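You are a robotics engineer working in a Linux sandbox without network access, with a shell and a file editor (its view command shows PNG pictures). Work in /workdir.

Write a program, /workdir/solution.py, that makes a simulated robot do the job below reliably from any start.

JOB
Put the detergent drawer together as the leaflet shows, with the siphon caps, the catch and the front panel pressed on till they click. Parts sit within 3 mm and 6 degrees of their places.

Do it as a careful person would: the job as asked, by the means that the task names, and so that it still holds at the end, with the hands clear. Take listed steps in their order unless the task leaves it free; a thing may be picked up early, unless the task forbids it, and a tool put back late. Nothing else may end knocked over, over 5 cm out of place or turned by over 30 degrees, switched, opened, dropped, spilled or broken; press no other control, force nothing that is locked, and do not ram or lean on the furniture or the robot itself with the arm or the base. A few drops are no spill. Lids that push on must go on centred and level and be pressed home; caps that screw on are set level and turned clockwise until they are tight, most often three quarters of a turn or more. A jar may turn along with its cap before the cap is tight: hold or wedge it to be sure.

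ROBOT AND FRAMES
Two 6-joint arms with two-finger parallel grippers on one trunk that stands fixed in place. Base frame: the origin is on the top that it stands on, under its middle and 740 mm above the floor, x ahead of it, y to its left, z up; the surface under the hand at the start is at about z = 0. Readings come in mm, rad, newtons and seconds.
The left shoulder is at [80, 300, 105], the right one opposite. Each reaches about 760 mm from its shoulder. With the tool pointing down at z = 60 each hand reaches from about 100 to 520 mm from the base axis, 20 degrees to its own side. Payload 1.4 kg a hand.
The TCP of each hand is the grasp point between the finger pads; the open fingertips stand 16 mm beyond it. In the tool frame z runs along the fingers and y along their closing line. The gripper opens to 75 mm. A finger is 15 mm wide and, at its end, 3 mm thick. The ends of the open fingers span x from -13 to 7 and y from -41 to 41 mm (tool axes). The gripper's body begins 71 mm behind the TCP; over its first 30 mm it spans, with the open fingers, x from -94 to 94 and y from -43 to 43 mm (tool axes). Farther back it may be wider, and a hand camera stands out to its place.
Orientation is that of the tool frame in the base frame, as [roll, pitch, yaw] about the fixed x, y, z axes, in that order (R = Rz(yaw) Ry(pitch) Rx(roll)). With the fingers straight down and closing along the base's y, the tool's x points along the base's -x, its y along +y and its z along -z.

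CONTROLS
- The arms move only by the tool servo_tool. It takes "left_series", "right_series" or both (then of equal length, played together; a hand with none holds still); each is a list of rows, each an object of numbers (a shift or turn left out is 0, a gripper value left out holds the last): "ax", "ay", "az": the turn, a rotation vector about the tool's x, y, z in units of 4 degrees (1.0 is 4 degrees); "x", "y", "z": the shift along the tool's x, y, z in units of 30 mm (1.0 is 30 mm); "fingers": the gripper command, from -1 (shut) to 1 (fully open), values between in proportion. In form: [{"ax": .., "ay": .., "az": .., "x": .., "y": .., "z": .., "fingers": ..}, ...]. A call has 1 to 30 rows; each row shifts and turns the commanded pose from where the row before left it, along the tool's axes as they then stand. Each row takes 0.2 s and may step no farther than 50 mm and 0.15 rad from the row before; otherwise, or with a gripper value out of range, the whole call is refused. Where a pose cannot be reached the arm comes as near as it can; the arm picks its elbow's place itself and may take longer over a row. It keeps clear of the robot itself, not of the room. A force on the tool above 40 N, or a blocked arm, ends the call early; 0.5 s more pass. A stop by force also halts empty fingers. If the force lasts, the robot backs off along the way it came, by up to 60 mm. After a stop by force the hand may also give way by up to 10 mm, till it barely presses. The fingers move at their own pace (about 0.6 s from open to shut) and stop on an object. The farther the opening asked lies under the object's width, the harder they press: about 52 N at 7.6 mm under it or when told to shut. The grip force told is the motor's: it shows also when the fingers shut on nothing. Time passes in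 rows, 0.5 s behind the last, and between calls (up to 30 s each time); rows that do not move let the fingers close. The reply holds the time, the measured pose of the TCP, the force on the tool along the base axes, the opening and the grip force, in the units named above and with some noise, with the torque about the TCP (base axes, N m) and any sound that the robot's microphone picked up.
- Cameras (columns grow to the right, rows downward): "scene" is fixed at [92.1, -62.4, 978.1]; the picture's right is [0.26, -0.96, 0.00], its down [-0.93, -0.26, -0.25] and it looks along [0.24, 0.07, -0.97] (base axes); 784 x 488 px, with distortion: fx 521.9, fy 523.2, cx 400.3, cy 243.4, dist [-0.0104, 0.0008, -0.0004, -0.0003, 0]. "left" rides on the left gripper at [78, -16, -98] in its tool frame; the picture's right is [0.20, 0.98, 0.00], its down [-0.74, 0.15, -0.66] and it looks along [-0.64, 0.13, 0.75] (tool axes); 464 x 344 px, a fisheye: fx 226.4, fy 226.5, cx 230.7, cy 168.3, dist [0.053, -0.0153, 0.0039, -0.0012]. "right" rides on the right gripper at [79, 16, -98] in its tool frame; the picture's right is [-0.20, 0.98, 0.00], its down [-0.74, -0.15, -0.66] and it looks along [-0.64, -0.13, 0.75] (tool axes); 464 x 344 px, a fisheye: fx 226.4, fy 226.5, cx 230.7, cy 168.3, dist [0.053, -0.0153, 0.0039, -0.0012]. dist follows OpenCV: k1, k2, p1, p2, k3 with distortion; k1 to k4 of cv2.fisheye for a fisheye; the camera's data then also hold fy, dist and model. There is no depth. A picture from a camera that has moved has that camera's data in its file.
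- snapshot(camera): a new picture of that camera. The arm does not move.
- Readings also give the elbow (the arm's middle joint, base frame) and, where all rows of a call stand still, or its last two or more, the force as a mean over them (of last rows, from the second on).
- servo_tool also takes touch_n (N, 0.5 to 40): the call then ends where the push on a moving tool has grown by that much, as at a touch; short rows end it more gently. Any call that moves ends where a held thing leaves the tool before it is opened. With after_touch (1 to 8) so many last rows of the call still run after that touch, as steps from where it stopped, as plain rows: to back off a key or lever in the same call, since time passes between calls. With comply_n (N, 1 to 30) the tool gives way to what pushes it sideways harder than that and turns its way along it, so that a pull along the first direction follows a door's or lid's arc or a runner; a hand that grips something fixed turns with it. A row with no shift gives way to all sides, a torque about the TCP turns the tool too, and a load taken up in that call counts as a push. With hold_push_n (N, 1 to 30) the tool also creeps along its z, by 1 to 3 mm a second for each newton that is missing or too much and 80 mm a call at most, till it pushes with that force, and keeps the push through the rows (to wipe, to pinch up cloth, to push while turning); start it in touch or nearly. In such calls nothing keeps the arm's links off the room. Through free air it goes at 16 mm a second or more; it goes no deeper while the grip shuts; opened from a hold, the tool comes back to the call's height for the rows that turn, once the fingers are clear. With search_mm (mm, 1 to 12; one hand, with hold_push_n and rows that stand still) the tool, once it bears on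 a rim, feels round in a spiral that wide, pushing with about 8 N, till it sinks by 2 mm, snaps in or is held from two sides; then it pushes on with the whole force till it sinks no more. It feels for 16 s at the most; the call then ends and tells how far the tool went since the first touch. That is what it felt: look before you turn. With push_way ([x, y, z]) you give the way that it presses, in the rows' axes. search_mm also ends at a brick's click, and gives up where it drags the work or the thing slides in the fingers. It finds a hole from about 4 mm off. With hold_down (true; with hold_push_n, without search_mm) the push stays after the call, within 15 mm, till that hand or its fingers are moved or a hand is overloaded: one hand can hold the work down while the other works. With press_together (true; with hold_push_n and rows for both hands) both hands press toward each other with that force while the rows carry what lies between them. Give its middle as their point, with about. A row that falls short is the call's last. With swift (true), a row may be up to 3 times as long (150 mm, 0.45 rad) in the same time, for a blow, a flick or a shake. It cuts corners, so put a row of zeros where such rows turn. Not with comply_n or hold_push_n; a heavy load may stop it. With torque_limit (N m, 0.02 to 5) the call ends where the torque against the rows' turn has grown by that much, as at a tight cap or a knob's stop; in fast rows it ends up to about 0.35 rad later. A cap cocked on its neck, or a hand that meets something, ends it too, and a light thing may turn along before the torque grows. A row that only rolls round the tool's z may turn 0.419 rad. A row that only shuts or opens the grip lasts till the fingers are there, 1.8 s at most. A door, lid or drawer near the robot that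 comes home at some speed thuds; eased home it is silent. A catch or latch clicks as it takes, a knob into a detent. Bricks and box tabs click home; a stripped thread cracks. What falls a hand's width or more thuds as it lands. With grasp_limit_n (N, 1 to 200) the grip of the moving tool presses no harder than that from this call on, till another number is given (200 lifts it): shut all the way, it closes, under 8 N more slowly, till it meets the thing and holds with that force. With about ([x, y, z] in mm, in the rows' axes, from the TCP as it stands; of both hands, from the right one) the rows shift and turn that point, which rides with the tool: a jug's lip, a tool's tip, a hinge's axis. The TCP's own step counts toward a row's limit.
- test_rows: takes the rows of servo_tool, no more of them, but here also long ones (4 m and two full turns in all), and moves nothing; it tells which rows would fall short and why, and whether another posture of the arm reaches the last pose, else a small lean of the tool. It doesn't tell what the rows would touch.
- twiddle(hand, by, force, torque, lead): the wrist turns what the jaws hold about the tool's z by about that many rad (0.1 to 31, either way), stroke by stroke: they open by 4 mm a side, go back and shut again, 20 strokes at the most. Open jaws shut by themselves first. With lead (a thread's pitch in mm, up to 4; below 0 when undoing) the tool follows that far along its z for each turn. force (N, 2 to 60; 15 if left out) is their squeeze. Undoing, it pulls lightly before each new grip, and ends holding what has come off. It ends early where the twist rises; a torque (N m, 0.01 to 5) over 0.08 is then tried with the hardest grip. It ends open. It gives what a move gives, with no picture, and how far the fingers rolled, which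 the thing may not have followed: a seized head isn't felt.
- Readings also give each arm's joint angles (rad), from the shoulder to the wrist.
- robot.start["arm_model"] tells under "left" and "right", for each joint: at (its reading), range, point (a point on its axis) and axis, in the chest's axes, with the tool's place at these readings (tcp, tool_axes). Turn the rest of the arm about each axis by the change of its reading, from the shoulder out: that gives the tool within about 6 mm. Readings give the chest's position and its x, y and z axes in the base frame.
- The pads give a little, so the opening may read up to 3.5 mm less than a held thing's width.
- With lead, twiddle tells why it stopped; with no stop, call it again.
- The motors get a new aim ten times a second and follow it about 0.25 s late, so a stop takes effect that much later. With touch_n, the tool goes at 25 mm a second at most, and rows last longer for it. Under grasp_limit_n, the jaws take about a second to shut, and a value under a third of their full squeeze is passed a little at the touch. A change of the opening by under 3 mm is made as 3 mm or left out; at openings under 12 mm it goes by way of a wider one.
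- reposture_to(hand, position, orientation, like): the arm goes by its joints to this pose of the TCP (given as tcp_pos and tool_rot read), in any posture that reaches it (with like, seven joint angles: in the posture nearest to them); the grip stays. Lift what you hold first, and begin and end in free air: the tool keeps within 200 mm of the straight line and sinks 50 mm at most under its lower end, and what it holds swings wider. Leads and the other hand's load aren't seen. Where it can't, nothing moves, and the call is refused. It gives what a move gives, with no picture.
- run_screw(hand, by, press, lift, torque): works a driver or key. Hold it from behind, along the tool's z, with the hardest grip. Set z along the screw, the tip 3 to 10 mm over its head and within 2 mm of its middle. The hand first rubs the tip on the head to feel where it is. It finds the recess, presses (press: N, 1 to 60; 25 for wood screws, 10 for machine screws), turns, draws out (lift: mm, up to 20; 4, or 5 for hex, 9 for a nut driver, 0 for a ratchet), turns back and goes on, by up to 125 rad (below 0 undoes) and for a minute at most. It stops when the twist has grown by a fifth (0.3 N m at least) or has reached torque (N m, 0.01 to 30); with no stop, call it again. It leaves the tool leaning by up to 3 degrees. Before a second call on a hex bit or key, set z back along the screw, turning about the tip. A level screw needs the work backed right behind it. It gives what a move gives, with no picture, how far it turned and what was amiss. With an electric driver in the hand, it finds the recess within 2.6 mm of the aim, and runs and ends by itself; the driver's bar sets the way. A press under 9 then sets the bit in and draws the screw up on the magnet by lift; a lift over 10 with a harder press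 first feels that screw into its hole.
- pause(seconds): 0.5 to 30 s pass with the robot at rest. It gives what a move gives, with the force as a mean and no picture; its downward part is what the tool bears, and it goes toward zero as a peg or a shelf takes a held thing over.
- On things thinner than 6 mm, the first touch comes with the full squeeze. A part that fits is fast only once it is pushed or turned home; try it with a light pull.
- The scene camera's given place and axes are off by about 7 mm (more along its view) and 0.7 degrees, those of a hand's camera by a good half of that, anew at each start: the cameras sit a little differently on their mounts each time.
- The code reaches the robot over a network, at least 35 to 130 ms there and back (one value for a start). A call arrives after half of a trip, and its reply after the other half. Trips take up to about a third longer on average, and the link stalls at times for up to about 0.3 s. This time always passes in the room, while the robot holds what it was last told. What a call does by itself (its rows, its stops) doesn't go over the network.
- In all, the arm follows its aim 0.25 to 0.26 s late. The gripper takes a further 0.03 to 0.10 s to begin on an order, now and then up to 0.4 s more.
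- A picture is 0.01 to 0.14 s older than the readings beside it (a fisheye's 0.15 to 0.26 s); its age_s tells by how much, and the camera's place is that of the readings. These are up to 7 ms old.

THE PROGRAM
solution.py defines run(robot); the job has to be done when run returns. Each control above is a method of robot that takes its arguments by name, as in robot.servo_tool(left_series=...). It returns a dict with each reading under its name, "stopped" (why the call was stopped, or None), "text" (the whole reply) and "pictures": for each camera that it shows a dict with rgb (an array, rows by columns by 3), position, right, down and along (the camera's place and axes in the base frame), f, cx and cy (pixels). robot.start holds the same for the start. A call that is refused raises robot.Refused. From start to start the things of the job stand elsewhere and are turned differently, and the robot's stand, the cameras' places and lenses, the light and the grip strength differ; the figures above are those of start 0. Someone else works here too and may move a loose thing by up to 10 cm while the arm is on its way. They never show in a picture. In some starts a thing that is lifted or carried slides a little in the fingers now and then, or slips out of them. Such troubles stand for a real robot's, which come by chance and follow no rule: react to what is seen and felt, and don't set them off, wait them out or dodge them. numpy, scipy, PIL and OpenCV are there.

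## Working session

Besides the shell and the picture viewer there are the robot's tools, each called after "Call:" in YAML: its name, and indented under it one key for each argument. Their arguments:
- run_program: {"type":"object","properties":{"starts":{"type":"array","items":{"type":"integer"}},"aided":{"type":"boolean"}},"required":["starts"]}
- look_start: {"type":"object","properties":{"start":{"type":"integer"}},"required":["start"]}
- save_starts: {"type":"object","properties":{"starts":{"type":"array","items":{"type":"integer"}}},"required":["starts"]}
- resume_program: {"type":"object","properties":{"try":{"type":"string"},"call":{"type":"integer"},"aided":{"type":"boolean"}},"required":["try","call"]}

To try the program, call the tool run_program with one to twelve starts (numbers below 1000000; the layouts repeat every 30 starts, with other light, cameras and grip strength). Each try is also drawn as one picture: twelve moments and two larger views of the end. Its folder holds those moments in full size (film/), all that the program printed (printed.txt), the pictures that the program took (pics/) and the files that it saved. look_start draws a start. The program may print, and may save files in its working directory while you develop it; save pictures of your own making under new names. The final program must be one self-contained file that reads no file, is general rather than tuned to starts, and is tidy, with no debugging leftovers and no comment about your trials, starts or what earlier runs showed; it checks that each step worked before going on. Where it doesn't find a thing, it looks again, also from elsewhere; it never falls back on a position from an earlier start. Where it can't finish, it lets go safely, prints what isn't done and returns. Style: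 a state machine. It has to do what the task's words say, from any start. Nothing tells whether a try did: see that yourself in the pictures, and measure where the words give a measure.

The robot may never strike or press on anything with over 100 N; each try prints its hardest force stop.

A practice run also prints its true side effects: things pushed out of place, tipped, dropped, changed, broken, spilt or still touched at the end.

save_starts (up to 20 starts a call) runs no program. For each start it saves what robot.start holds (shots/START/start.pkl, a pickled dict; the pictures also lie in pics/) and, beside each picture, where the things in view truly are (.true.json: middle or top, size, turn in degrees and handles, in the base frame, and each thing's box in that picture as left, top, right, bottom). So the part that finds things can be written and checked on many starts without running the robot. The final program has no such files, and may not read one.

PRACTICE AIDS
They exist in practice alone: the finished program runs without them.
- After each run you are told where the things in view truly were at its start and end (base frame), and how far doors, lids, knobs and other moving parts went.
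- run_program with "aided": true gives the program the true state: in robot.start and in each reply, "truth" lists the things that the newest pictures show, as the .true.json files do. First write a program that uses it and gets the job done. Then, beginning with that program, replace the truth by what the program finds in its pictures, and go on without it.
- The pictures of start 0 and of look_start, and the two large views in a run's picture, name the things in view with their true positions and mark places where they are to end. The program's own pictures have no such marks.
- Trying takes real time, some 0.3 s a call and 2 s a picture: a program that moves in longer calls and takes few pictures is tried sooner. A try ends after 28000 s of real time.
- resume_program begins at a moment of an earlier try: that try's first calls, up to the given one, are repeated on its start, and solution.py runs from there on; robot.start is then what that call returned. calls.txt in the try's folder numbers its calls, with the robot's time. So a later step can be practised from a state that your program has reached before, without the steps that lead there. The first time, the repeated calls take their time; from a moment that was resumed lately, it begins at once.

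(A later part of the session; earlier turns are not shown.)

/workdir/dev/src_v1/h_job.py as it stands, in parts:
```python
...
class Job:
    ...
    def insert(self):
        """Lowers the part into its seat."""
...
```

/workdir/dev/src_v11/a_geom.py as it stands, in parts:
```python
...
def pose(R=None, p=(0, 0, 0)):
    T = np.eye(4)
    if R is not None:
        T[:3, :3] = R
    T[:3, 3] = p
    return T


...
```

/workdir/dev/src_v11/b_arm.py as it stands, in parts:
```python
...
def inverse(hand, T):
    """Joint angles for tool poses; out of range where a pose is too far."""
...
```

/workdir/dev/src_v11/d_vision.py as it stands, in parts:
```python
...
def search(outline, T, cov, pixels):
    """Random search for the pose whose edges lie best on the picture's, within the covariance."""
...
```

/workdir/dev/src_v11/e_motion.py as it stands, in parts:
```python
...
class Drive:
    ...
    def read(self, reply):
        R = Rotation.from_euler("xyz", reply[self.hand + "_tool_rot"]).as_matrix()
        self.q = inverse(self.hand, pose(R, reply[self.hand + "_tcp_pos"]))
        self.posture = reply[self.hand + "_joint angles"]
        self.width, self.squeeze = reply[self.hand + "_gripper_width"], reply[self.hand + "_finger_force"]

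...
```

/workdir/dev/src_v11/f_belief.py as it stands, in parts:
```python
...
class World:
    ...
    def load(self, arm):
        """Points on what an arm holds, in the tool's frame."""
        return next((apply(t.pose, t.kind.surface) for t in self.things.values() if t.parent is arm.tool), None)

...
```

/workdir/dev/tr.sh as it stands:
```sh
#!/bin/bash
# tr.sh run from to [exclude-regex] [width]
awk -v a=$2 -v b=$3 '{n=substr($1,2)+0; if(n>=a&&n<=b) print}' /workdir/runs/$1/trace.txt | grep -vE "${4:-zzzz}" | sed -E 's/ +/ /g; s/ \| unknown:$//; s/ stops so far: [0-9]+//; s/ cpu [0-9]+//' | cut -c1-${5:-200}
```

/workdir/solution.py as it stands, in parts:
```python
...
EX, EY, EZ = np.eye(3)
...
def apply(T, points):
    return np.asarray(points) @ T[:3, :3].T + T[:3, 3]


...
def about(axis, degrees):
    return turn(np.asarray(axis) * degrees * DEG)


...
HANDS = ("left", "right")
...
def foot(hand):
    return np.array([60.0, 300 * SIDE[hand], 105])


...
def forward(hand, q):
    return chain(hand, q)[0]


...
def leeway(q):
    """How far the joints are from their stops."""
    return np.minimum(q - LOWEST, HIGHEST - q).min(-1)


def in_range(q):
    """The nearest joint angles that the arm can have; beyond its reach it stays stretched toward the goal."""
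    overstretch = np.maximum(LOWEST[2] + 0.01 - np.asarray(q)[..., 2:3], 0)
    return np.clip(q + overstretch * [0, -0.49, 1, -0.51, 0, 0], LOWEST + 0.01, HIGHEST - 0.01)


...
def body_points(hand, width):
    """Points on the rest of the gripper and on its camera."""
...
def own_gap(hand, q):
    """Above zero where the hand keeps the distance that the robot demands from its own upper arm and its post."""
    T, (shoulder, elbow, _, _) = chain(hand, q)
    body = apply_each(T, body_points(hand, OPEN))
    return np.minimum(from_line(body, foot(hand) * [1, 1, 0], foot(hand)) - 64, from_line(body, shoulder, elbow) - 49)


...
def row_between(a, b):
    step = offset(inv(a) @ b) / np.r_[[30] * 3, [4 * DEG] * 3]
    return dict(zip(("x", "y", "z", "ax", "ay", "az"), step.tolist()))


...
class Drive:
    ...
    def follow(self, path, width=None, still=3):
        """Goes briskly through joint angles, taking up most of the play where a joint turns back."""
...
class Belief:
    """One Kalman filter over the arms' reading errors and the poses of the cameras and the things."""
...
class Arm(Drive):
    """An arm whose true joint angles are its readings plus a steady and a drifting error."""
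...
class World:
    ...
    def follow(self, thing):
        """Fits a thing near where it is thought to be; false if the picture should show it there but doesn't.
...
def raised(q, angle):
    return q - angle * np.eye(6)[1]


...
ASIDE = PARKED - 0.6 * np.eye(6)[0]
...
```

```bash
cd /workdir; sed -n 290,322p src/h_job.py; cat src/e_motion.py; cat src/b_arm.py
```

```text
            self.descend(shifted(goal(), (SWEEP_STROKE + 6) * EZ), 0)
            if self.come_down(goal, SWEEP_STROKE, [part], 2) and self.sink(goal(), 0, 5) < 5:
                self.glide(goal(), shifted(goal(), way - 2 * EZ), 4)
                part.lay(shifted(part.world(), SWEEP * unit(way)), 8, 15, part.perched())
                part.handled = True
            self.rise(self.arm)
        return self.inspect

    def find_ribs(self):
        """Finds out which end of the catch has the ribs."""
        world, part = self.world, self.part
        middle = pose(None, part.kind.shape.middle)
        ways = [middle @ pose(about(EX, angle)) @ inv(middle) for angle in (0, 90, 180, 270)]
        scores, rays_used = np.zeros(4), np.zeros((1, 3))
        for _ in range(4):
            T = part.world()
            lying, along = abs(T[2, 0]) > 0.9, T[:3, 1] if abs(T[2, 1]) < 0.7 else T[:3, 2]
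            arm = self.view(world.arms, apply(T, part.kind.surface), (150, 240), lambda rays: (rays @ rays_used.T > 0.985).sum(1)
                            + (5 * rays[:, 2] if lying else 4 * np.abs(rays[:, 2] + 0.65) - 2 * np.abs(rays @ along)))
            world.look(arm, [part])
            if not part.known:
                return self.plan
            if apart(part.kind, T, part.world()) > 12:
                scores[:] = 0
            if arm and world.seen(part):
                rays_used = np.vstack([rays_used, unit(part.middle() - arm.camera.world()[:3, 3])])
                scores = np.maximum(scores, [ribbing(world.view, part.within(arm.camera)[0] @ way) for way in ways])
            if scores.max() > max(0.8, 2 * np.sort(scores)[-2]):
                break
        else:
            scores += [0.8 * ((part.world() @ way)[2, 2] < -0.9) for way in ways]
        if scores.argmax():
            part.lay(part.world() @ ways[scores.argmax()], 1.5, 2, part.perched())
# ---------------------------------------------------------------- moving an arm

SAG = np.array([-1.5, -2.5, 10, -2.5, -1.5, -1.5]) / 1000  # rad by which the joints rest off their aim
PLAY = np.array([7.5, 25.5, 19.5, 12.5, 12.5, 12.5]) / 1000  # rad that friction keeps them short of it
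RUN_UP = np.array([14, 16, 16, 14, 10, 12]) / 1000  # rad that take up the gears' slack
STIFFNESS = np.array([80, 80, 80, 10, 10, 10]) * 1000.0  # N mm per rad


class Halted(Exception):
    """An arm's move ended early, or has no way."""

    def __init__(self, arm, reason):
        super().__init__("%s arm: %s" % (arm.hand, reason))
        self.arm = arm


def row_between(a, b):
    step = offset(inv(a) @ b) / np.r_[[30] * 3, [4 * DEG] * 3]
    return dict(zip(("x", "y", "z", "ax", "ay", "az"), step.tolist()))


def grip_row(width):
    return {"fingers": float(np.clip(width / 37.6 - 1, -1, 1))}


class Drive:
    """Moves an arm along joint paths, leading each joint by the play that its friction gives it."""

    def __init__(self, robot, hand):
        self.robot, self.hand, self.other = robot, hand, None
        self.clicked = False
        self.read(robot.start)
        self.aim, self.aim_known = self.q.copy(), True
        self.lead, self.way, self.gain = -SAG, np.zeros(6), 1

    def read(self, reply):
        R = Rotation.from_euler("xyz", reply[self.hand + "_tool_rot"]).as_matrix()
        self.q = inverse(self.hand, pose(R, reply[self.hand + "_tcp_pos"]))
        self.posture = reply[self.hand + "_joint angles"]
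        self.width, self.squeeze = reply[self.hand + "_gripper_width"], reply[self.hand + "_finger_force"]

    def take(self, reply):
        """Takes in the reply to a move of this arm. A stop sets the aims of both arms to where they are."""
        self.clicked |= bool(re.search("^heard:.*(snap|click)", reply["text"], re.MULTILINE))
        for arm in (self, self.other):
            arm.read(reply)
            if reply["stopped"]:
                arm.aim, arm.aim_known, arm.way = arm.q, True, np.zeros(6)

    def send(self, rows):
        for i in range(0, len(rows), 30):
            reply = self.robot.servo_tool(**{self.hand + "_series": rows[i:i + 30]})
            self.take(reply)
            if reply["stopped"]:
                raise Halted(self, reply["stopped"])
            if re.search("out of reach|would meet", reply["text"]):
                self.aim, self.aim_known, self.way = self.q - SAG, False, np.zeros(6)
                raise Halted(self, "it fell short")

    def play(self, aims, width=None, still=1):
        """Takes the aim through these joint angles, each in a row of its own or in several."""
        rows, aims = [], in_range(aims)
        for before, aim in zip([self.aim, *aims], aims):
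            count, excess = int(np.abs(aim - before).max() / 0.13), 1.01
            while excess > 1:
                count = max(count + 1, int(count * excess))
                poses = forward(self.hand, np.linspace(before, aim, count + 1))
                steps = np.array([offset(inv(a) @ b) for a, b in zip(poses, poses[1:])])
                excess = max(np.linalg.norm(steps[:, :3], axis=1).max() / 45, np.linalg.norm(steps[:, 3:], axis=1).max() / 0.145)
            rows += [row_between(a, b) for a, b in zip(poses, poses[1:])]
        if width is not None:
            rows[0].update(grip_row(width))
        self.aim = aims[-1]
        self.send(rows + [{}] * still)

    def reset_aim(self):
        """In free air, makes the aim a known one again."""
        T = forward(self.hand, self.q - SAG)
        try:
            reply = self.robot.reposture_to(hand=self.hand, position=T[:3, 3].tolist(), like=self.posture,
                                            orientation=Rotation.from_matrix(T[:3, :3]).as_euler("xyz").tolist())
        except self.robot.Refused:
            return
        self.aim, self.aim_known, self.lead = inverse(self.hand, T), True, -SAG
        self.take(reply)

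    def follow(self, path, width=None, still=3):
        """Goes briskly through joint angles, taking up most of the play where a joint turns back."""
        aims, before = [], self.q
        for q in path:
            if np.abs(q - before).max() < 1e-9 and aims:
                continue
            way = np.where(np.abs(q - before) > 0.001, np.sign(q - before), self.way)
            if not aims and np.abs(q - before).max() < 0.05:
                aims.append(before + self.lead + way * PLAY * 0.8)
            self.lead = (self.lead + SAG) * np.exp(-np.linalg.norm(q - before) / 0.6) - SAG
            aims.append(q + self.lead + way * PLAY * 0.8)
            self.way, before = way, q
        self.gain = 0.8
        self.play(aims, width, still)

    def approach(self, q, run_up):
        """Eases up to these angles over a run-up for each joint, and learns by how much the aim has to lead."""
        way = np.sign(run_up)
        self.play([q - run_up + self.lead - way * PLAY] * 2
                  + [q - share * run_up + self.lead + way * PLAY for share in (1, 0.6, 0.3, 0.1, 0)])
        excess = self.lead + SAG + self.gain * (q - self.q)
        self.lead = np.clip(excess, -0.04, 0.04) - SAG
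        self.aim_known &= np.abs(excess).max() < 0.04
        self.way, self.gain = way, max(self.gain / (1 + self.gain), 0.35)

    def glide(self, path):
        """Goes on slowly through joint angles, each joint one way, turning back only those that have far to go."""
        way = np.where(np.abs(path[-1] - self.q) > 0.005, np.sign(path[-1] - self.q), self.way)
        turning = [self.q + self.lead + way * PLAY * 0.8] * bool((way != self.way).any())
        self.way = way
        self.play(turning + list(path + self.lead + way * PLAY))

    def creep(self, q):
        """Goes a little farther toward these angles, with the joints that need not turn back."""
        self.play([self.aim + np.where((q - self.q) * self.way > 0, q - self.q, 0)])

    def relax(self):
        """Stops pushing on anything."""
        self.way = np.zeros(6)
        self.play([(self.aim + self.q - SAG) / 2, self.q - SAG])

    def bending(self, point, force):
        """How far the aim has to lie ahead for this force, in the tool's axes, at this point of the tool."""
        return jacobian(self.hand, self.q).T @ np.r_[force, np.cross(point, force)] / STIFFNESS

    def fingers(self, width):
        self.send([grip_row(width), {}])


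# ---------------------------------------------------------------- the arms

HANDS = ("left", "right")
SIDE = {"left": 1, "right": -1}
LOWEST = np.array([-2.58, -1.536, 0.42, -1.536, 0.035, -2.059])
HIGHEST = np.array([3.02, 2.059, 3.054, 1.536, 3.107, 2.059])
SHOULDER, UPPER_ARM, WRIST = 20.0, 264.0, 74.0
FOREARM = np.array([-60.0, 0, 245])
TOOL = np.array([44.5, 0, 165.7])
PAD = np.array([-2.0, 0, 8])
BALL = 42.0
OPEN = 75
PARKED = np.array([0, -0.35, 1.25, 1.25, 1.57, 0])


def foot(hand):
    return np.array([60.0, 300 * SIDE[hand], 105])


def rolls(axis, angles):
    """Rotation matrices about one coordinate axis."""
    i, j = (axis + 1) % 3, (axis + 2) % 3
    R = np.zeros(np.shape(angles) + (3, 3))
    R[..., axis, axis] = 1
    R[..., i, i] = R[..., j, j] = np.cos(angles)
    R[..., j, i] = np.sin(angles)
    R[..., i, j] = -R[..., j, i]
    return R


def chain(hand, q):
    """Tool poses for joint angles, with the places of shoulder, elbow, forearm's end and wrist."""
    s = SIDE[hand]
    R = rolls(2, -s * q[..., 0])
    places = [foot(hand) + R[..., 0] * SHOULDER]
    for j, link in ((1, UPPER_ARM * EZ), (2, FOREARM), (3, WRIST * EZ)):
        R = R @ rolls(1, q[..., j])
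        places.append(places[-1] + R @ link)
    T = np.zeros(q.shape[:-1] + (4, 4))
    T[..., :3, :3] = R @ rolls(0, -s * (q[..., 4] - np.pi / 2)) @ rolls(2, -s * q[..., 5])
    T[..., :3, 3] = places[-1] + T[..., :3, :3] @ TOOL
    T[..., 3, 3] = 1
    return T, places


def forward(hand, q):
    return chain(hand, q)[0]


def inverse(hand, T):
    """Joint angles for tool poses; out of range where a pose is too far."""
    s = SIDE[hand]
    wrist = T[..., :3, 3] - T[..., :3, :3] @ TOOL - foot(hand)
    bearing = np.arctan2(wrist[..., 1], wrist[..., 0])
    M = rolls(2, -bearing) @ T[..., :3, :3]
    pitch = np.arctan2(M[..., 0, 2], M[..., 2, 2]) % (2 * np.pi)
    out = np.hypot(wrist[..., 0], wrist[..., 1]) - SHOULDER - WRIST * np.sin(pitch)
    up = wrist[..., 2] - WRIST * np.cos(pitch)
    lower = np.linalg.norm(FOREARM)
    cosine = (out ** 2 + up ** 2 - UPPER_ARM ** 2 - lower ** 2) / (2 * UPPER_ARM * lower)
    bend = np.arccos(np.clip(cosine, -1, 1))
    shoulder = np.arctan2(out, up) - np.arctan2(lower * np.sin(bend), UPPER_ARM + lower * np.cos(bend))
    elbow = bend + np.arctan2(-FOREARM[0], FOREARM[2])
    return np.stack([-s * bearing, shoulder, elbow, pitch - shoulder - elbow,
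                     np.pi / 2 + s * np.arcsin(np.clip(M[..., 1, 2], -1, 1)),
                     -s * np.arctan2(M[..., 1, 0], M[..., 1, 1])], -1)


def leeway(q):
    """How far the joints are from their stops."""
    return np.minimum(q - LOWEST, HIGHEST - q).min(-1)


def in_range(q):
    """The nearest joint angles that the arm can have; beyond its reach it stays stretched toward the goal."""
    overstretch = np.maximum(LOWEST[2] + 0.01 - np.asarray(q)[..., 2:3], 0)
    return np.clip(q + overstretch * [0, -0.49, 1, -0.51, 0, 0], LOWEST + 0.01, HIGHEST - 0.01)


def jacobian(hand, q):
    """Motion of the tool, in its own axes, for each joint."""
    back = inv(forward(hand, q))
    return np.array([offset(back @ T) for T in forward(hand, q + 1e-5 * np.eye(6))]).T / 1e-5


def drawn_mount(hand):
    """The hand camera in the tool frame, as built."""
    s = SIDE[hand]
    left, _, right = np.linalg.svd([[0.203 * s, -0.7386, -0.643], [0.9792, 0.153 * s, 0.1334 * s], [0, -0.6566, 0.7542]])
    return pose(left @ right, [78.6, -16.3 * s, -98.1])


# Corners of one finger: x, distance from its gripping face, z.
FINGER_END = np.array([(6.5, 0, 16), (-5.4, 0, 16), (6.5, 2.4, 16), (-5.4, 2.4, 16), (-19, 0, 0), (-19, 2.4, 0),
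                       (6.5, 0, -11.4), (6.5, 7.2, -11.4), (-26.9, 0, -11.4), (-26.9, 3.9, -11.4)])
FINGER_MIDDLE = np.vstack([FINGER_END[-4:], [(-48, 0, -42), (-48, 8, -42), (6.5, 19, -40), (6.5, 0, -40)]])
FINGER_ROOT = np.array([(-48, 0, -42), (-48, 8, -42), (6.5, 19, -40), (6.5, 0, -40), (-94, 0, -54), (-94, 8, -54),
                        (6.5, 0, -71), (6.5, 23, -71), (-94, 0, -71), (-94, 16, -71)])


def finger_solids(corners, width):
    return [Solid((corners + EY * width / 2) * [1, side, 1]) for side in (-1, 1)]


@functools.lru_cache(None)
def gripper(width):
    body = [box(-88, 7, -45, 45, -96, -69), drum(-166, 30, -96, 30, -TOOL[0])]
    return Shape([s for part in (FINGER_END, FINGER_MIDDLE, FINGER_ROOT) for s in finger_solids(part, width)] + body, 50)


@functools.lru_cache(None)
def finger_ends(width):
    return Shape(finger_solids(FINGER_END, width) + finger_solids(FINGER_MIDDLE, width), 2)


def along_edges(solids, step):
    return np.vstack([np.linspace(a, b, int(np.linalg.norm(b - a) / step) + 2) for s in solids for a, b, _, _ in s.edges])


def thinned(points, step):
    return points[np.unique((points / step).round(), axis=0, return_index=True)[1]]


@functools.lru_cache(None)
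def tip_points(width):
    """Points on the fingers' ends, which may come close to things."""
    points = thinned(along_edges(finger_solids(FINGER_END, width) + finger_solids(FINGER_MIDDLE, width), 3), 2.5)
    return points[(points[:, 2] > -24) & (np.abs(points[:, 2] + 11.4) > 1)]


@functools.lru_cache(None)
def body_points(hand, width):
    """Points on the rest of the gripper and on its camera."""
    fingers = thinned(along_edges(finger_solids(FINGER_MIDDLE, width) + finger_solids(FINGER_ROOT, width), 12), 10)
    plate = grid((-88, -64, -40, -16, 7), (-45, -22, 0, 22, 45), (-96, -71))
    camera = drawn_mount(hand)[:3, 3] + grid((-14, 2, 18), (-16, 0, 16), (-20, 14))
    stalk = np.linspace((0, 0, -105), drawn_mount(hand)[:3, 3] - 7 * EZ, 6)
    return np.vstack([fingers[fingers[:, 2] < -28], plate, camera, stalk])


def arm_balls(hand, q):
    """Middles of balls, BALL in radius, that cover the arm from its shoulder to the gripper's body."""
    T, (shoulder, elbow, forearm, wrist) = chain(hand, q)
    links = [(shoulder, elbow, 5), (elbow, forearm, 5), (forearm, wrist, 2), (wrist, wrist + 55 * T[..., :3, 2], 2)]
    motor = wrist + 60 * np.cross(rolls(2, -SIDE[hand] * q[..., 0])[..., 1], unit(forearm - wrist))
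    return np.stack([a + (b - a) * (i + 1) / n for a, b, n in links for i in range(n)] + [motor], -2)


def from_line(points, a, b):
    """For each set of points, its least distance from the line between two others."""
    a, along = a[..., None, :], (b - a)[..., None, :]
    share = np.clip(((points - a) * along).sum(-1) / (along * along).sum(-1), 0, 1)
    return np.linalg.norm(points - a - share[..., None] * along, axis=-1).min(-1)


def own_gap(hand, q):
    """Above zero where the hand keeps the distance that the robot demands from its own upper arm and its post."""
    T, (shoulder, elbow, _, _) = chain(hand, q)
    body = apply_each(T, body_points(hand, OPEN))
    return np.minimum(from_line(body, foot(hand) * [1, 1, 0], foot(hand)) - 64, from_line(body, shoulder, elbow) - 49)
```

```bash
cd /workdir; cat dev/guard2.py; cat dev/build.sh; ls runs | tail -20; cat runs/053_start350/printed.txt | head -20; sed -n 1,140p src/f_belief.py
```

```text
import sys,pickle,re,numpy as np
sys.path.insert(0,'/workdir'); import solution as S
from scipy.spatial import cKDTree
Lq,Rq,out=pickle.load(open('/workdir/runs/053_start350/guard.pkl','rb'))
def cloud(h,q):
    pts=np.vstack([S.tip_points(S.OPEN)[::12],S.body_points(h,S.OPEN)])
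    return S.apply_each(S.forward(h,q),pts),S.arm_balls(h,q)
lh,lb=cloud('left',Lq[None])
def gaps(q):
    hand,balls=cloud('right',q); res=[]
    for p,r in((lh,5),(lb,S.BALL)):
        t=cKDTree(p[0]); res+= [t.query(hand[:,::3])[0].min(1)-r,t.query(balls)[0].min(1)-S.BALL-r]
    return np.transpose(res)
np.set_printoptions(suppress=True,precision=0,linewidth=150)
print('stuck',gaps(Rq[None]),'tcp',S.forward('right',Rq)[:3,3])
rows=[];other={}
for qs,text in out:
    m=re.search(r'\(row (\d+): ([^;]*); short by ([\d.]+)',text)
    if not m: other[text[:30]]=other.get(text[:30],0)+1; continue
    k=int(m.group(1))-1
    if 'other arm' not in m.group(2) or k<6: other[m.group(2)+str(k<6)]=other.get(m.group(2)+str(k<6),0)+1; continue
    step=np.linalg.norm(S.forward('right',qs[k])[:3,3]-S.forward('right',qs[k-1])[:3,3])
    q=qs[k]+(qs[k-1]-qs[k])*min(float(m.group(3))/step,1)
    g=gaps(q[None])[0]; rows.append([g.min(),g.argmin(),*S.forward('right',q)[:3,3]])
rows=np.array(rows); print(other,len(rows)); print(np.percentile(rows[:,0],[0,10,50,90,100])); print(rows[np.argsort(-rows[:,0])[:8]])
#!/bin/bash
# build.sh [extra python lines]: development build
cd /workdir; cat src/*.py > solution.py; echo -e "\n$1\n" >> solution.py; cat dev/trace.py dev/guard.py >> solution.py; python3 -m py_compile solution.py
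050_start336
050_start337
050_start338
050_start339
050_start340
050_start341
050_start342
050_start343
050_start344
050_start345
050_start346
050_start347
051_start348
051_start349
051_start350
051_start351
051_start352
051_start353
052_start350
053_start350
158 right hand would fall short: row 17, 18, 19, 20, 21, 22, 23, 24, 25, 26, 27, 28, 29 (row 17: the arm would meet the other arm; short by 16.0 mm and 0.035 rad; no clear posture reaches the last pose from here)
# ---------------------------------------------------------------- what is where

STATES = 132
DRIFT = 0.005  # rad by which a joint's reading is off, beyond its steady error
LINKS = [Shape([drum(0, 36, UPPER_ARM, 36)], 50), Shape([drum(-20, 40, FOREARM[2], 36, FOREARM[0] + 8)], 50)]
MOTOR = Shape([Solid(46 * unit(grid(*[(-1, 0, 1)] * 3)))], 50)


class Belief:
    """One Kalman filter over the arms' reading errors and the poses of the cameras and the things."""

    def __init__(self):
        self.cov = np.zeros((STATES, STATES))
        self.members, self.used = [], 0

    def join(self, member, count):
        self.members.append(member)
        self.used += count
        return slice(self.used - count, self.used)

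    def transform(self, rows, slopes):
        """Replaces some states by sums of all."""
        self.cov[rows] = slopes @ self.cov
        self.cov[:, rows] = self.cov @ slopes.T

    def update(self, slopes, information, pull):
        """Takes in a measurement of slopes @ state, given as its information and information times residual."""
        gain = self.cov @ slopes.T @ np.linalg.inv(np.eye(len(slopes)) + information @ slopes @ self.cov @ slopes.T)
        step = gain @ pull
        self.cov -= gain @ information @ slopes @ self.cov
        self.cov = (self.cov + self.cov.T) / 2
        for member in self.members:
            member.correct(step[member.rows])


class Frame:
    """An uncertain pose within another frame."""

    def __init__(self, belief, parent, place, cov):
        self.belief, self.rows = belief, belief.join(self, 6)
        self.put(parent, place, cov)

    def put(self, parent, place, cov):
        self.parent, self.pose = parent, place
        self.belief.cov[self.rows] = self.belief.cov[:, self.rows] = 0
        self.loosen(cov)

    def move_to(self, parent):
        """Hands the frame over to another parent, where it is."""
        self.pose, slopes = self.within(parent) if parent else (self.world(), self.motion())
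        self.parent = parent
        self.belief.transform(self.rows, slopes)

    def loosen(self, cov):
        self.belief.cov[self.rows, self.rows] += cov

    def correct(self, step):
        self.pose = self.pose @ nudge(step)

    def world(self):
        return self.parent.world() @ self.pose if self.parent else self.pose

    def motion(self):
        """How the frame moves, in its own axes, with the filter's states."""
        slopes = adjoint(inv(self.pose)) @ self.parent.motion() if self.parent else np.zeros((6, STATES))
        slopes[:, self.rows] += np.eye(6)
        return slopes

    def within(self, other):
        """The pose in another frame, and how that moves with the states."""
        T = inv(other.world()) @ self.world()
        return T, self.motion() - adjoint(inv(T)) @ other.motion()


class Arm(Drive):
    """An arm whose true joint angles are its readings plus a steady and a drifting error."""

    def __init__(self, robot, hand, belief):
        self.belief, self.rows = belief, belief.join(self, 12)
        self.errors, self.shunned = np.zeros(12), []
        belief.cov[self.rows, self.rows] = np.diag(np.r_[[0.03] * 6, [DRIFT] * 6] ** 2)
        self.tool = Frame(belief, self, np.eye(4), spread(1.5, 0.4))
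        self.camera = Frame(belief, self.tool, drawn_mount(hand), spread(4, 0.4))
        super().__init__(robot, hand)

    def take(self, reply):
        before = self.q
        super().take(reply)
        kept = np.exp(-np.linalg.norm(self.q - before) / 1.5 - 0.03)
        rows = slice(self.rows.start + 6, self.rows.stop)
        self.errors[6:] *= kept
        self.belief.cov[rows] *= kept
        self.belief.cov[:, rows] *= kept
        self.belief.cov[rows, rows] += np.eye(6) * DRIFT ** 2 * (1 - kept ** 2)

    def correct(self, step):
        self.errors += step

    def error(self):
        return self.errors[:6] + self.errors[6:]

    def world(self):
        return forward(self.hand, self.q + self.error())

    def motion(self):
        slopes = np.zeros((6, STATES))
        slopes[:, self.rows] = np.tile(jacobian(self.hand, self.q + self.error()), 2)
        return slopes

    def joints_for(self, T):
        """The readings at which the tool truly has these poses."""
        return inverse(self.hand, T @ inv(self.tool.pose)) - self.error()

    def tool_at(self, q):
        return forward(self.hand, q + self.error()) @ self.tool.pose

    def run_up(self, T):
        """Joint steps over which the tool comes down to this pose, each long enough to take up the gears' slack."""
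        q = self.joints_for(T)
        for height in (8, 12, 16, 20):
            down = (self.joints_for(shifted(T, -4 * EZ)) - q) * height / 4
            steps = np.where(down < 0, -1, 1) * np.maximum(np.abs(down), RUN_UP)
            if self.tool_at(q - steps)[2, 3] > T[2, 3] + 6:
                break
        return steps

    def screens(self, margin):
        """The arm's shapes, with their poses and margins, as they hide things from a camera."""
        q = self.q + self.error()
        places = chain(self.hand, q)[1]
        links = [pose(rolls(2, -SIDE[self.hand] * q[0]) @ rolls(1, pitch), place) for pitch, place in zip(np.cumsum(q[1:3]), places)]
        motors = [(MOTOR, pose(None, place), 4) for place in (*places[1:], arm_balls(self.hand, q)[-1])]
        return [(gripper(round(self.width)), self.tool.world(), margin)] + [(s, T, 4) for s, T in zip(LINKS, links)] + motors


class Thing(Frame):
    """A part, or something else on the table. Its parent is what it stands in or is held by."""

    def __init__(self, belief, name, kind):
        super().__init__(belief, None, np.eye(4), 0)
```

```bash
cd /workdir; for r in runs/049_start330 runs/051_start353 runs/051_start350; do echo == $r; cat $r/printed.txt | sort | uniq -c | head; grep -n -i "meet\|out of reach" $r/calls.txt | head -5 | cut -c1-300; done; head -c 600 runs/051_start353/calls.txt; ls runs/051_start353; grep -l "fell short" runs/*/printed.txt | wc -l; grep -c "fell short" runs/*/printed.txt | grep -v ":0"; cat dev/smoke.py | head -80
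```

```text
== runs/049_start330
== runs/051_start353
      1 halted: left arm: it fell short
      1 halted: right arm: it fell short
== runs/051_start350
     40 halted: right arm: it fell short
      1 not done: basket
      1 not done: bleach cup
      1 not done: catch
      1 not done: first cap
      1 not done: gate
      1 not done: second cap
      1 not done: softener cup
1 6.5 s servo_tool
2 12.7 s servo_tool
3 12.7 s snapshot
4 19.3 s snapshot
5 24.8 s snapshot
6 30.5 s servo_tool
7 30.5 s snapshot
8 36.2 s servo_tool
9 39.8 s servo_tool
10 39.8 s snapshot
11 43.6 s servo_tool
12 43.7 s snapshot
13 48.7 s servo_tool
14 48.8 s snapshot
15 55.7 s servo_tool
16 55.7 s snapshot
17 57.5 s servo_tool
18 59.6 s servo_tool
19 59.6 s snapshot
20 62.3 s servo_tool
21 62.3 s snapshot
22 66.1 s servo_tool
23 68.2 s servo_tool
24 68.3 s snapshot
25 70.8 s servo_tool
26 70.8 s snapshot
27 74.5 s servo_tool
28 77.7 s servo_tool
29 77.7 s snapshot
30 82.4 s servo_tool
31 82.calls.txt
film
film.png
pics
printed.txt
solution.py
17
runs/012_start0/printed.txt:7
runs/017_start120/printed.txt:1
runs/017_start127/printed.txt:1
runs/017_start131/printed.txt:1
runs/018_start136/printed.txt:1
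runs/018_start143/printed.txt:2
runs/019_start150/printed.txt:1
runs/022_start161/printed.txt:1
runs/028_start198/printed.txt:4
runs/031_start233/printed.txt:1
runs/032_start233/printed.txt:1
runs/033_start240/printed.txt:1
runs/034_start300/printed.txt:1
runs/035_start323/printed.txt:2
runs/048_start330/printed.txt:1
runs/051_start350/printed.txt:40
runs/051_start353/printed.txt:2
"runs the built solution.py (with tracing) on the kinematic stand-in"
import os,sys,shutil
shutil.rmtree('/tmp/smoke',ignore_errors=True); os.makedirs('/tmp/smoke'); sys.path[:0]=['/workdir','/workdir/dev']
import fake, numpy as np
os.chdir('/tmp/smoke')
import solution as S
n=int(sys.argv[1]); f=fake.Fake(n)
def look(W,arm=None,only=None):
    W.looks+=1; W.camera=arm.camera if arm else W.overhead
    for t in W.known():
        if isinstance(t.parent,S.Thing): W.belief.cov[t.rows,t.rows]*=0.1
    for t in W.known(): t.look=W.looks; t.confirmed=True
S.World.look=look; S.World.face=lambda W,t:True; S.ribbing=fake.ribbing
class P:
    def __get__(s,o,t): return sys._getframe(1) and next((fr.f_code.co_name.replace('push','press') for fr in frames() if fr.f_code.co_name in(('press','push')[len(sys.argv)>2],'grip')),'')
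def frames():
    fr=sys._getframe()
    while fr: yield fr; fr=fr.f_back
fake.Fake.state=P()
init=S.Job.__init__
def new(J,robot):
    init(J,robot); f.job=J; W=J.world
    for name,T in fake.layout(n).items():
        if name=='gate': W.gate.put(W.stand,S.SLOT,S.spread(1,1)); W.gate.known=W.gate.oriented=True
        else: W.things[name].lay(T,1,1)
S.Job.__init__=new
S.OVERLAYS=False
S.run(f)cat: runs/049_start330/printed.txt: No such file or directory
grep: runs/049_start330/calls.txt: No such file or directory
```

```bash
cd /workdir; cat dev/trace.py; cat dev/guard.py; cat dev/st.sh; cat dev/t.sh
```

```text
# ---- development only: tracing
import pickle as _pk, time as _tm, os as _os
_os.makedirs('ov', exist_ok=True)
_LOG = open('log.pkl', 'wb'); _FULL = open('trace.txt', 'w'); _N = [0, 0.0, _tm.process_time()]
np.set_printoptions(linewidth=200, suppress=True, precision=2)
def say(*a, loud=False):
    line = '[%d %.0fs] ' % (_N[0], _N[1]) + ' '.join(str(x) for x in a); _FULL.write(line + '\n'); _FULL.flush()
    if loud: print(line)
def six(v): return np.r_[v[:3], v[3:] / DEG].round(2)
class _Logged:
    def __init__(s, robot): s._r = robot; s.start, s.Refused = robot.start, robot.Refused; _pk.dump(('start', {}, robot.start), _LOG)
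    def __getattr__(s, name):
        def call(**k):
            r = getattr(s._r, name)(**k); _N[0] += 1; _N[1] = r.get('time_s', _N[1]); _pk.dump((name, k, r), _LOG); _LOG.flush()
            if name == 'snapshot': _truth[:] = r.get('truth', [])
            else:
                extra = [l for l in r['text'].splitlines() if not l.startswith(('time_s', 'left', 'right', 'chest'))]
                h = k.get('hand') or ('left' if 'left_series' in k else 'right')
                say('   ', name[:5], h[0], len(k.get(h + '_series', [])), 'rows', r[h + '_tcp_pos'], 'F', r[h + '_contact_force'], 'w', r[h + '_gripper_width'], r[h + '_finger_force'], r['stopped'] or '', *extra)
            return r
        return call
def _overlay(W, z=2):
    v = W.view; im = cv2.resize(v.rgb[:, :, ::-1], None, fx=z, fy=z, interpolation=cv2.INTER_CUBIC); back = inv(W.camera.world())
    for t in W.known():
        if W.seen(t) or t in _tried:
            try: o = Outline(v, t.kind.shape, t.kind.colour, back @ t.world(), t.world()[2, :3], [(a, back @ b, c) for a, b, c in W.screens(t, t.world())])
            except Exception: continue
            for u in o.uv: cv2.circle(im, tuple(int(a) for a in ((u + .5) * z - .5) * 16), 10, (0, 255, 0) if W.seen(t) else (0, 0, 255), -1, cv2.LINE_AA, 4)
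    im = im[::-1, ::-1].copy() if v.fisheye else im
    cv2.putText(im, '%d' % _N[0], (5, 25), 0, 0.9, (0, 255, 255), 2); return im
_tried, _notes, _truth, _DONE = [], [], [], []
def _wrap(cls, name, after):
    inner = getattr(cls, name)
    def outer(self, *a, **k):
        r = inner(self, *a, **k); after(self, r, *a, **k); return r
    outer.__name__ = name; setattr(cls, name, outer)
_NAMES = {'drawer':'detergent drawer','leaflet':'detergent drawer leaflet','panel':'drawer front panel','basket':'tablet basket','catch':'release catch','gate':'liquid gate','first cap':'siphon cap','second cap':'siphon cap'}
def _versus(t):
    c = [x for x in _truth if x['name'] == _NAMES.get(t.name, t.name)]
    if not c or t.kind is LEAFLET: return ''
    m = t.middle(); x = min(c, key=lambda x: np.linalg.norm(m - x['centre'])); T = t.world()
    return '%s(%.0f %.0f %.0f t%.0f/%.0f y%.0f/%.0f)' % (t.name.split()[0], *(m - x['centre']), np.arccos(np.clip(T[2, 2], -1, 1)) / DEG, x['tilt'], np.arctan2(T[1, 0], T[0, 0]) / DEG, x['yaw'])
def _dump(W):
    names = {id(t): n for n, t in W.things.items()}; names.update({id(a.tool): a.hand for a in W.arms})
    return dict(guise=(W.guise.pose, names.get(id(W.guise.parent))), cov=W.belief.cov.copy(), overhead=W.overhead.pose, arms=[(a.q, a.errors.copy(), a.width, a.tool.pose, a.camera.pose) for a in W.arms],
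                things={n: ({k: v for k, v in vars(t).items() if k not in ('belief', 'parent', 'kind')}, names.get(id(t.parent))) for n, t in W.things.items()}, looks=W.looks)
_look0 = World.look
def _look1(W, arm=None, only=None):
    _pk.dump(('belief', dict(arm=arm and arm.hand, only=only and [t.name for t in only], n=_N[0] + 1), _dump(W)), _LOG); return _look0(W, arm, only)
World.look = _look1
def _looked(W, r, arm=None, only=None):
    say('  look', arm.hand if arm else 'scene', ' '.join(_notes), ' '.join('%s:MISS(%.2f)' % (t.name, t.score) for t in set(_tried) if not W.seen(t)), '| unknown:', *[t.name for t in W.things.values() if not t.known])
    if _truth: say('    vs truth', *[_versus(t) for t in W.things.values() if W.seen(t) or t in _tried])
    if OVERLAYS and hasattr(W, "view") and W.looks: cv2.imwrite('ov/%04d.jpg' % _N[0], _overlay(W))
    del _tried[:], _notes[:]
OVERLAYS = globals().get('OVERLAYS', False)
_wrap(World, 'look', _looked)
_wrap(World, 'follow', lambda W, r, t: r or _tried.append(t))
_wrap(World, 'fuse', lambda W, r, s, f, c, sh, su: _notes.append('%s:%.2f/%.0f%%%s' % (getattr(f.parent if f is W.guise else f, 'name', 'fingers').split()[0], s.score, 100 * s.seen, '' if r else '!REJ')))
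def _off(J, r, goal):
    T = J.arm.tool.world(); pt = apply(J.part.pose, [0, 0, 0]) if J.part.held() else PAD
    sl = J.part.within(J.host)[1] if J.part.held() else J.arm.tool.within(J.part)[1]
    say('  off %.2f' % r, (apply(T, pt) - apply(goal, pt)).round(2), (turn_of(T[:3, :3] @ goal[:3, :3].T) / DEG).round(2), 'sd', six(np.sqrt(np.diag(sl @ J.world.belief.cov @ sl.T))), 'lead', (J.arm.lead * 1000).round(), 'inhand', six(offset(J.part.pose @ J.grasp)) if J.part.held() else '')
_wrap(Job, 'beside', _off)
def _seat(J): return ('vs seat', six(offset(inv(J.place()) @ J.part.world()))) if J.part.held() else ()
_wrap(Job, 'sink', lambda J, r, g, h, p: say('  sink to %.1f got %.1f' % (h, r)))
_wrap(Job, 'glide', lambda J, r, a, b, p: say('  glide short by', (apply(b, PAD) - apply(J.arm.tool.world(), PAD)).round(1), *_seat(J)))
_wrap(World, 'face', lambda W, r, t: say('  face', r, _versus(t)))
_rib0 = ribbing
def ribbing(view, T):
    r = _rib0(view, T); say('  ribbing %.2f' % r); return r
_wrap(Job, 'travel', lambda J, r, arm, *a: r or say('  NO ROUTE', arm.hand, loud=True))
_KINDS = {n: v for n, v in list(globals().items()) if isinstance(v, Kind)}
class _Saver(_pk.Pickler):
    def persistent_id(s, o):
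        if isinstance(o, _Logged): return 'robot'
        if isinstance(o, View) or getattr(o, '__name__', '') == '<lambda>': return 'none'
        if isinstance(o, Kind): return next(n for n, v in _KINDS.items() if v is o)
        if isinstance(o, Step): return 'step:' + o.part
        if isinstance(o, type) and globals().get(o.__name__) is o: return o.__name__
class _Loader(_pk.Unpickler):
    def persistent_load(s, n): return s.robot if n == 'robot' else None if n == 'none' else next(x for x in _ALL if x.part == n[5:]) if n.startswith('step:') else globals()[n]
def load_job(path, robot):
    l = _Loader(open(path, 'rb')); l.robot = robot; return l.load()
_ALL = globals().get('_ALL', STEPS)
_os.makedirs('jobs', exist_ok=True)
def _state(name):
    inner = getattr(Job, name)
    def outer(J):
        _Saver(open('jobs/%d_%s.pkl' % (_N[0], name), 'wb')).dump(J)
        say(name, J.part.name if J.part else '', 'cpu %.0f' % (_tm.process_time() - _N[2]), loud=name in ('recover', 'inspect', 'give_up', 'finish', 'lose', 'put_away', 'lower_here', 'push', 'abandon', 'sweep') or name == 'search' and J.part)
        try: r = inner(J)
        except Exception as e:
            if not isinstance(e, Halted): import traceback; say('BUG', traceback.format_exc(), loud=True)
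            raise
        if name == 'plan' and r.__name__ == 'reach':
            tl = lambda st: '%+d' % round(np.degrees(np.arccos(-(st.place @ st.grasp)[2, 2])) * np.sign((st.place @ st.grasp)[2, 0] + 1e-9))
            say('plan', J.part.name, J.arm.hand, 'w', J.take.width, 'pad', apply(J.take.grasp, PAD).round(), tl(J.take), tl(J.leave), J.part.middle().round(), 'final' if J.final else J.leave.place[:3, 3].round())
        if name == 'watch' and not J.helper: say('  nohelper')
        if name == 'accept': _DONE.append('%s:%d/%d' % (J.part.name.split()[0], J.plans, J.taps))
        if name == 'check': say('checked', J.part.name, 'taps', J.taps, six(offset(inv(J.seat) @ J.part.pose)), 'sd', six(np.sqrt(np.diag(J.world.belief.cov)[J.part.rows])), 'click' * J.arm.clicked, r.__name__, loud=r.__name__ in ('plan', 'lose'))
        return r
    outer.__name__ = name; setattr(Job, name, outer)
for _n, _f in list(vars(Job).items()):
    if callable(_f) and _f.__code__.co_argcount == 1 and _n not in ('run', 'holds', 'place', 'tool_at_place', 'tool_at_part', 'can_leave', 'misfit', 'drop_into_seat') and _f.__name__ == _n and _f.__code__.co_name != 'outer' and _f.__code__.co_firstlineno >= Job.survey.__code__.co_firstlineno * (Job.survey.__code__.co_name != 'outer'): _state(_n)
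_plain_run = run
_JOB = []
_wrap(Job, '__init__', lambda J, r, robot: _JOB.append(J))
def run(robot):
    try: _run(robot)
    finally: say('plans/taps', *_DONE, loud=True)
    _JOB[0].world.look()
def _run(robot):
    if 'RESUME' not in globals(): return _plain_run(_Logged(robot))
    folder, n, state = RESUME; _N[0] = n
    J = load_job('/workdir/runs/%s/jobs/%d_%s.pkl' % (folder, n, state), _Logged(robot))
    _JOB.append(J); J.survey = globals().get('resumed', lambda J: lambda: getattr(J, state))(J); J.run()


# ---- development only: watchdog
import faulthandler as _fh, time as _time, sys as _sys
_inner_run = run
class _Guarded:
    def __init__(s, robot, limit):
        s._r, s._end = robot, _time.time() + limit
        s.start, s.Refused = robot.start, robot.Refused
    def __getattr__(s, name):
        def call(**k):
            if _time.time() > s._end: raise SystemExit('watchdog: whole run too long')
            _fh.dump_traceback_later(400, exit=True, file=_sys.__stderr__)
            r = getattr(s._r, name)(**k)
            _fh.dump_traceback_later(150, exit=True, file=_sys.__stderr__)
            return r
        return call
def run(robot):
    _fh.dump_traceback_later(150, exit=True, file=_sys.__stderr__)
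    try: _inner_run(_Guarded(robot, globals().get('LIMIT', 600)))
    finally: _fh.cancel_dump_traceback_later()
#!/bin/bash
# st.sh run from to: states only
awk -F'[][ ]' -v a=$2 -v b=$3 '$2>=a && $2<=b' runs/$1/trace.txt | grep -vE "off |glide|truth|  look|servo|repos|ribbing" | sed -E 's/ cpu [0-9]+//; s/^\[([0-9]+) [0-9]+s\]/\1/; s/ sd \[[^]]*\]//' | cut -c1-110 | paste -sd'|' | cut -c1-${4:-4000}
#!/bin/bash
# t.sh run from to [exclude]: short trace
dev/tr.sh $1 $2 $3 "${4:-look|truth}" 400 | sed -E 's/ sd \[[^]]*\]//; s/ lead \[[^]]*\]//; s/ inhand $//; s/^\[([0-9]+) [0-9]+s\]/\1/; s/servo //; s/ rows / /; s/; the commanded.*//; s/, the hardest at.*//; s/, / /g; s/\[ /[/g' | cut -c1-${5:-170}
```

```bash
cd /workdir; for r in 017_start120 017_start127 017_start131 018_start136 018_start143 019_start150 022_start161 028_start198 031_start233 032_start233 033_start240 034_start300 035_start323; do echo == $r; [ -f runs/$r/trace.txt ] && grep -B1 -E "would meet|out of reach" runs/$r/trace.txt | grep -E "meet|reach" | sed -E 's/F \[[^]]*\]//' | cut -c1-330 | head -4; done
```

```text
== 017_start120
== 017_start127
== 017_start131
== 018_start136
== 018_start143
== 019_start150
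== 022_start161
== 028_start198
== 031_start233
== 032_start233
== 033_start240
== 034_start300
== 035_start323
```

```bash
cd /workdir; ls runs/035_start323 runs/028_start198 runs/033_start240; for r in 017_start120 017_start127 017_start131 018_start136 018_start143 019_start150 022_start161 028_start198 031_start233 032_start233 033_start240 034_start300 035_start323; do echo == $r; grep -i -E "short" runs/$r/printed.txt | cut -c1-300 | head -3; [ -f runs/$r/trace.txt ] && grep -iE "short|meet|out of" runs/$r/trace.txt | grep -v "glide short" | cut -c1-400 | head -3; done; df -h /workdir | tail -1
```

```text
runs/028_start198:
calls.txt
film
film.png
jobs
log.pkl
ov
pics
printed.txt
solution.py
trace.txt

runs/033_start240:
calls.txt
film
film.png
jobs
log.pkl
ov
pics
printed.txt
solution.py
trace.txt

runs/035_start323:
calls.txt
film
film.png
pics
printed.txt
solution.py
== 017_start120
halted: left arm: it fell short
== 017_start127
halted: right arm: it fell short
== 017_start131
halted: left arm: it fell short
== 018_start136
halted: right arm: it fell short
== 018_start143
halted: right arm: it fell short
halted: left arm: it fell short
== 019_start150
halted: left arm: it fell short
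== 022_start161
halted: left arm: it fell short
== 028_start198
halted: right arm: it fell short
halted: right arm: it fell short
halted: right arm: it fell short
== 031_start233
halted: right arm: it fell short
== 032_start233
halted: right arm: it fell short
== 033_start240
halted: left arm: it fell short
== 034_start300
halted: left arm: it fell short
== 035_start323
halted: right arm: it fell short
halted: left arm: it fell short
/dev/vda        252G   27G   55G  33% /
```

```bash
cd /workdir; cat > dev/shorts.py <<'E'
import sys,pickle,re,glob,os,numpy as np
sys.path.insert(0,'/workdir'); import solution as S
np.set_printoptions(suppress=True,precision=2,linewidth=200)
for run in sys.argv[1:]:
    p='/workdir/runs/%s/log.pkl'%run
    if not os.path.exists(p): print(run,'no log'); continue
    f=open(p,'rb'); n=0
    tr=open('/workdir/runs/%s/trace.txt'%run).read().splitlines()
    while True:
        try: name,k,r=pickle.load(f)
        except Exception as e: break
        if name in('belief','start'): continue
        n+=1
        if name!='snapshot' and re.search('out of reach|would meet',r['text']):
            l=[x for x in r['text'].splitlines() if re.search('out of reach|would meet',x)]
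            h='left' if 'left_series' in k else 'right'; o='left' if h=='right' else 'right'
            q=lambda h:S.inverse(h,S.pose(S.Rotation.from_euler('xyz',r[h+'_tool_rot']).as_matrix(),r[h+'_tcp_pos']))
            st=[x for x in tr if re.match(r'\[(\d+) \d+s\] [a-z]',x) and int(re.match(r'\[(\d+)',x).group(1))<n][-1]
            print(run,n,st[:40],h,len(k[h+'_series']),r[h+'_tcp_pos'],q(h),'other',q(o),'\n    ',re.sub(r'(\d+, ){3,}','..',l[0])[:230])
E
python3 dev/shorts.py 017_start120 017_start127 017_start131 018_start136 018_start143 019_start150 022_start161 028_start198 031_start233 032_start233 033_start240
```

```text
017_start120 no log
017_start127 no log
017_start131 no log
018_start136 no log
018_start143 no log
019_start150 no log
022_start161 249 [241 483s] straddle catch cpu 60 left 15 [178.2, -78.5, 21.4] [ 1.48  0.86  1.14  1.47  1.82 -1.38] other [-0.59 -0.33  1.22  1.26  1.59  0.01] 
     left hand out of reach, approached as far as the arm can: row 4 (row 4: the arm would meet the robot's body; short by 4.0 mm and 0.017 rad)
028_start198 52 [50 120s] set_down panel cpu 20 right 8 [206.3, 216.8, 57.7] [1.42 0.66 1.35 0.54 2.17 0.81] other [-0.59 -0.36  1.22  1.26  1.58  0.01] 
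     right hand out of reach, approached as far as the arm can: row 5 (row 5: the arm would meet the robot's body; short by 4.0 mm and 0.0 rad)
028_start198 59 [57 130s] set_down panel cpu 20 right 8 [206.7, 217.3, 55.9] [1.42 0.67 1.34 0.54 2.17 0.81] other [-0.59 -0.36  1.22  1.26  1.58  0.  ] 
     right hand out of reach, approached as far as the arm can: row 5 (row 5: the arm would meet the robot's body; short by 4.0 mm and 0.0 rad)
028_start198 66 [64 141s] set_down panel cpu 21 right 8 [204.6, 215.6, 52.9] [1.42 0.66 1.36 0.53 2.17 0.81] other [-0.59 -0.36  1.22  1.26  1.59  0.01] 
     right hand out of reach, approached as far as the arm can: row 5 (row 5: the arm would meet the robot's body; short by 4.0 mm and 0.0 rad)
028_start198 73 [71 151s] set_down panel cpu 21 right 8 [207.2, 217.6, 57.8] [1.42 0.67 1.34 0.54 2.18 0.81] other [-0.6  -0.36  1.22  1.26  1.58  0.  ] 
     right hand out of reach, approached as far as the arm can: row 4 (row 4: the arm would meet the robot's body; short by 4.0 mm and 0.0 rad)
031_start233 no log
032_start233 127 [123 236s] straddle basket cpu 27 right 6 [99.5, 173.7, 80.2] [1.3  0.71 1.12 1.23 1.27 1.69] other [-0.6  -0.33  1.24  1.24  1.57  0.  ] 
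     right hand out of reach, approached as far as the arm can: row 5 (row 5: the arm would meet the robot's body; short by 4.0 mm and 0.0 rad)
033_start240 15 [14 46s] straddle panel cpu 15 left 8 [169.2, 275.3, 99.9] [-0.57 -0.14  2.32  1.45  1.19  0.44] other [-0.61 -0.37  1.24  1.26  1.57  0.  ] 
     left hand out of reach, approached as far as the arm can: row 2 (row 2: the arm would meet the robot's body; short by 4.0 mm and 0.017 rad)
```

```bash
cd /workdir; diff <(cat src/*.py) runs/053_start350/solution.py | head -60
```

```text
2389a2390,2408
> 
> def run(robot):
>     import pickle
>     b = Belief(); arms = [Arm(robot, h, b) for h in HANDS]; L, R = arms
>     rng = np.random.default_rng(1); out = []
>     T0 = forward("right", R.q)
>     back = shifted(T0, np.array([40, -70, 0.]))
>     for k in range(260):
>         q = in_range(R.q + rng.normal(size=6) * [0.15, 0.3, 0.4, 0.5, 0.5, 0.9] + [0.08, 0, 0, 0, 0, 0])
>         start = in_range(q - np.array([0.6, 0, 0, 0, 0, 0]))
>         if leeway(q) < 0.05 or own_gap("right", q) < 5 or forward("right", q)[2, 3] < 20: continue
>         end = in_range(q + np.array([0.25, 0, 0, 0, 0, 0]))
>         qs = np.vstack([np.linspace(inverse("right", back), start, 5), np.linspace(start, end, 25)[1:]])
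>         Ts = np.concatenate([T0[None], forward("right", qs)])
>         try: text = robot.test_rows(right_series=[row_between(a, c) for a, c in zip(Ts, Ts[1:])])["text"]
>         except robot.Refused as e: text = "refused " + str(e)
>         out.append((qs, text))
>     pickle.dump((L.q, R.q, out), open("guard.pkl", "wb"))
>     print(len(out), out[0][1][:300])
```

```bash
cd /workdir; cat src/*.py > solution.py; cat >> solution.py <<'E'

def run(robot):
    import pickle
    b = Belief(); arms = [Arm(robot, h, b) for h in HANDS]; L, R = arms; L.other, R.other = R, L
    for arm in arms:
        arm.follow([raised(arm.q, arm.q[1] + 0.25), ASIDE], 0)
    rng = np.random.default_rng(1); out = []
    while len(out) < 1800:
        arm = arms[len(out) % 2]; h = arm.hand
        Rm = about(EZ, rng.uniform(0, 360)) @ about(EY, 180 + rng.uniform(0, 60)) @ about(EZ, rng.uniform(0, 360))
        T = pose(Rm, (rng.uniform(70, 260), rng.uniform(-420, 420), rng.choice([rng.uniform(10, 60), rng.uniform(60, 260)])))
        q = inverse(h, T)
        if leeway(q) < 0.04 or own_gap(h, q) < -5 or q[0] > 1.75 or apply(T, body_points(h, 20))[:, 2].min() < 5: continue
        if q[0] < 1.0 and np.linalg.norm(T[:2, 3] - foot(h)[:2]) > 170: continue
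        P = q.copy(); P[0] = np.clip(q[0], -0.6, 0.6)
        if q[0] < 1.0: P[2] -= 0.5; P[3] -= 0.3
        P = in_range(P)
        qs = np.vstack([np.linspace(arm.aim, P, 8)[1:], np.linspace(P, q, 24)[1:]])
        Ts = np.concatenate([forward(h, arm.aim)[None], forward(h, qs)])
        try: text = robot.test_rows(**{h + "_series": [row_between(a, c) for a, c in zip(Ts, Ts[1:])]})["text"]
        except robot.Refused as e: text = "refused " + str(e)
        out.append((h, qs, text))
    pickle.dump((L.q, R.q, out), open("guard.pkl", "wb"))
    print(len(out), out[0][2][:300])
E
python3 -m py_compile solution.py
```

```text
(no output)
```

Call:
run_program:
  starts: [350]

```text
start 350: the program ran to its end; ended at 138 s after 1802 calls; force stops 0; side effects: none; picture: runs/054_start350/film.png
truly, at the start (base frame, mm): detergent drawer middle [328.0, 93.0, 23.0], turned -66.0 degrees; softener cup middle [579.0, -204.0, 28.0], turned 14.0 degrees; bleach cup middle [523.0, 253.0, 28.0], turned 37.0 degrees; tablet basket middle [411.0, 438.0, 28.0], turned 103.0 degrees; liquid gate middle [398.0, -210.0, 37.0], turned -90.0 degrees; siphon cap middle [295.0, -172.0, 34.0], turned -119.0 degrees; siphon cap middle [343.0, -74.0, 34.0], turned -85.0 degrees; release catch middle [508.0, -14.0, 10.0], turned -152.0 degrees; drawer front panel middle [346.0, 279.0, 15.0], turned 3.0 degrees; detergent drawer leaflet middle [695.0, 182.0, 133.0], turned -96.0 degrees
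truly, at the end (base frame, mm): detergent drawer middle [328.0, 93.0, 23.0], turned -66.0 degrees; softener cup middle [579.0, -204.0, 28.0], turned 14.0 degrees; bleach cup middle [523.0, 253.0, 28.0], turned 37.0 degrees; tablet basket middle [411.0, 438.0, 28.0], turned 103.0 degrees; liquid gate middle [398.0, -210.0, 37.0], turned -90.0 degrees; siphon cap middle [295.0, -172.0, 34.0], turned -119.0 degrees; siphon cap middle [343.0, -74.0, 34.0], turned -85.0 degrees; release catch middle [508.0, -14.0, 10.0], turned -152.0 degrees; drawer front panel middle [346.0, 279.0, 15.0], turned 3.0 degrees
1800 every row is in reach
```

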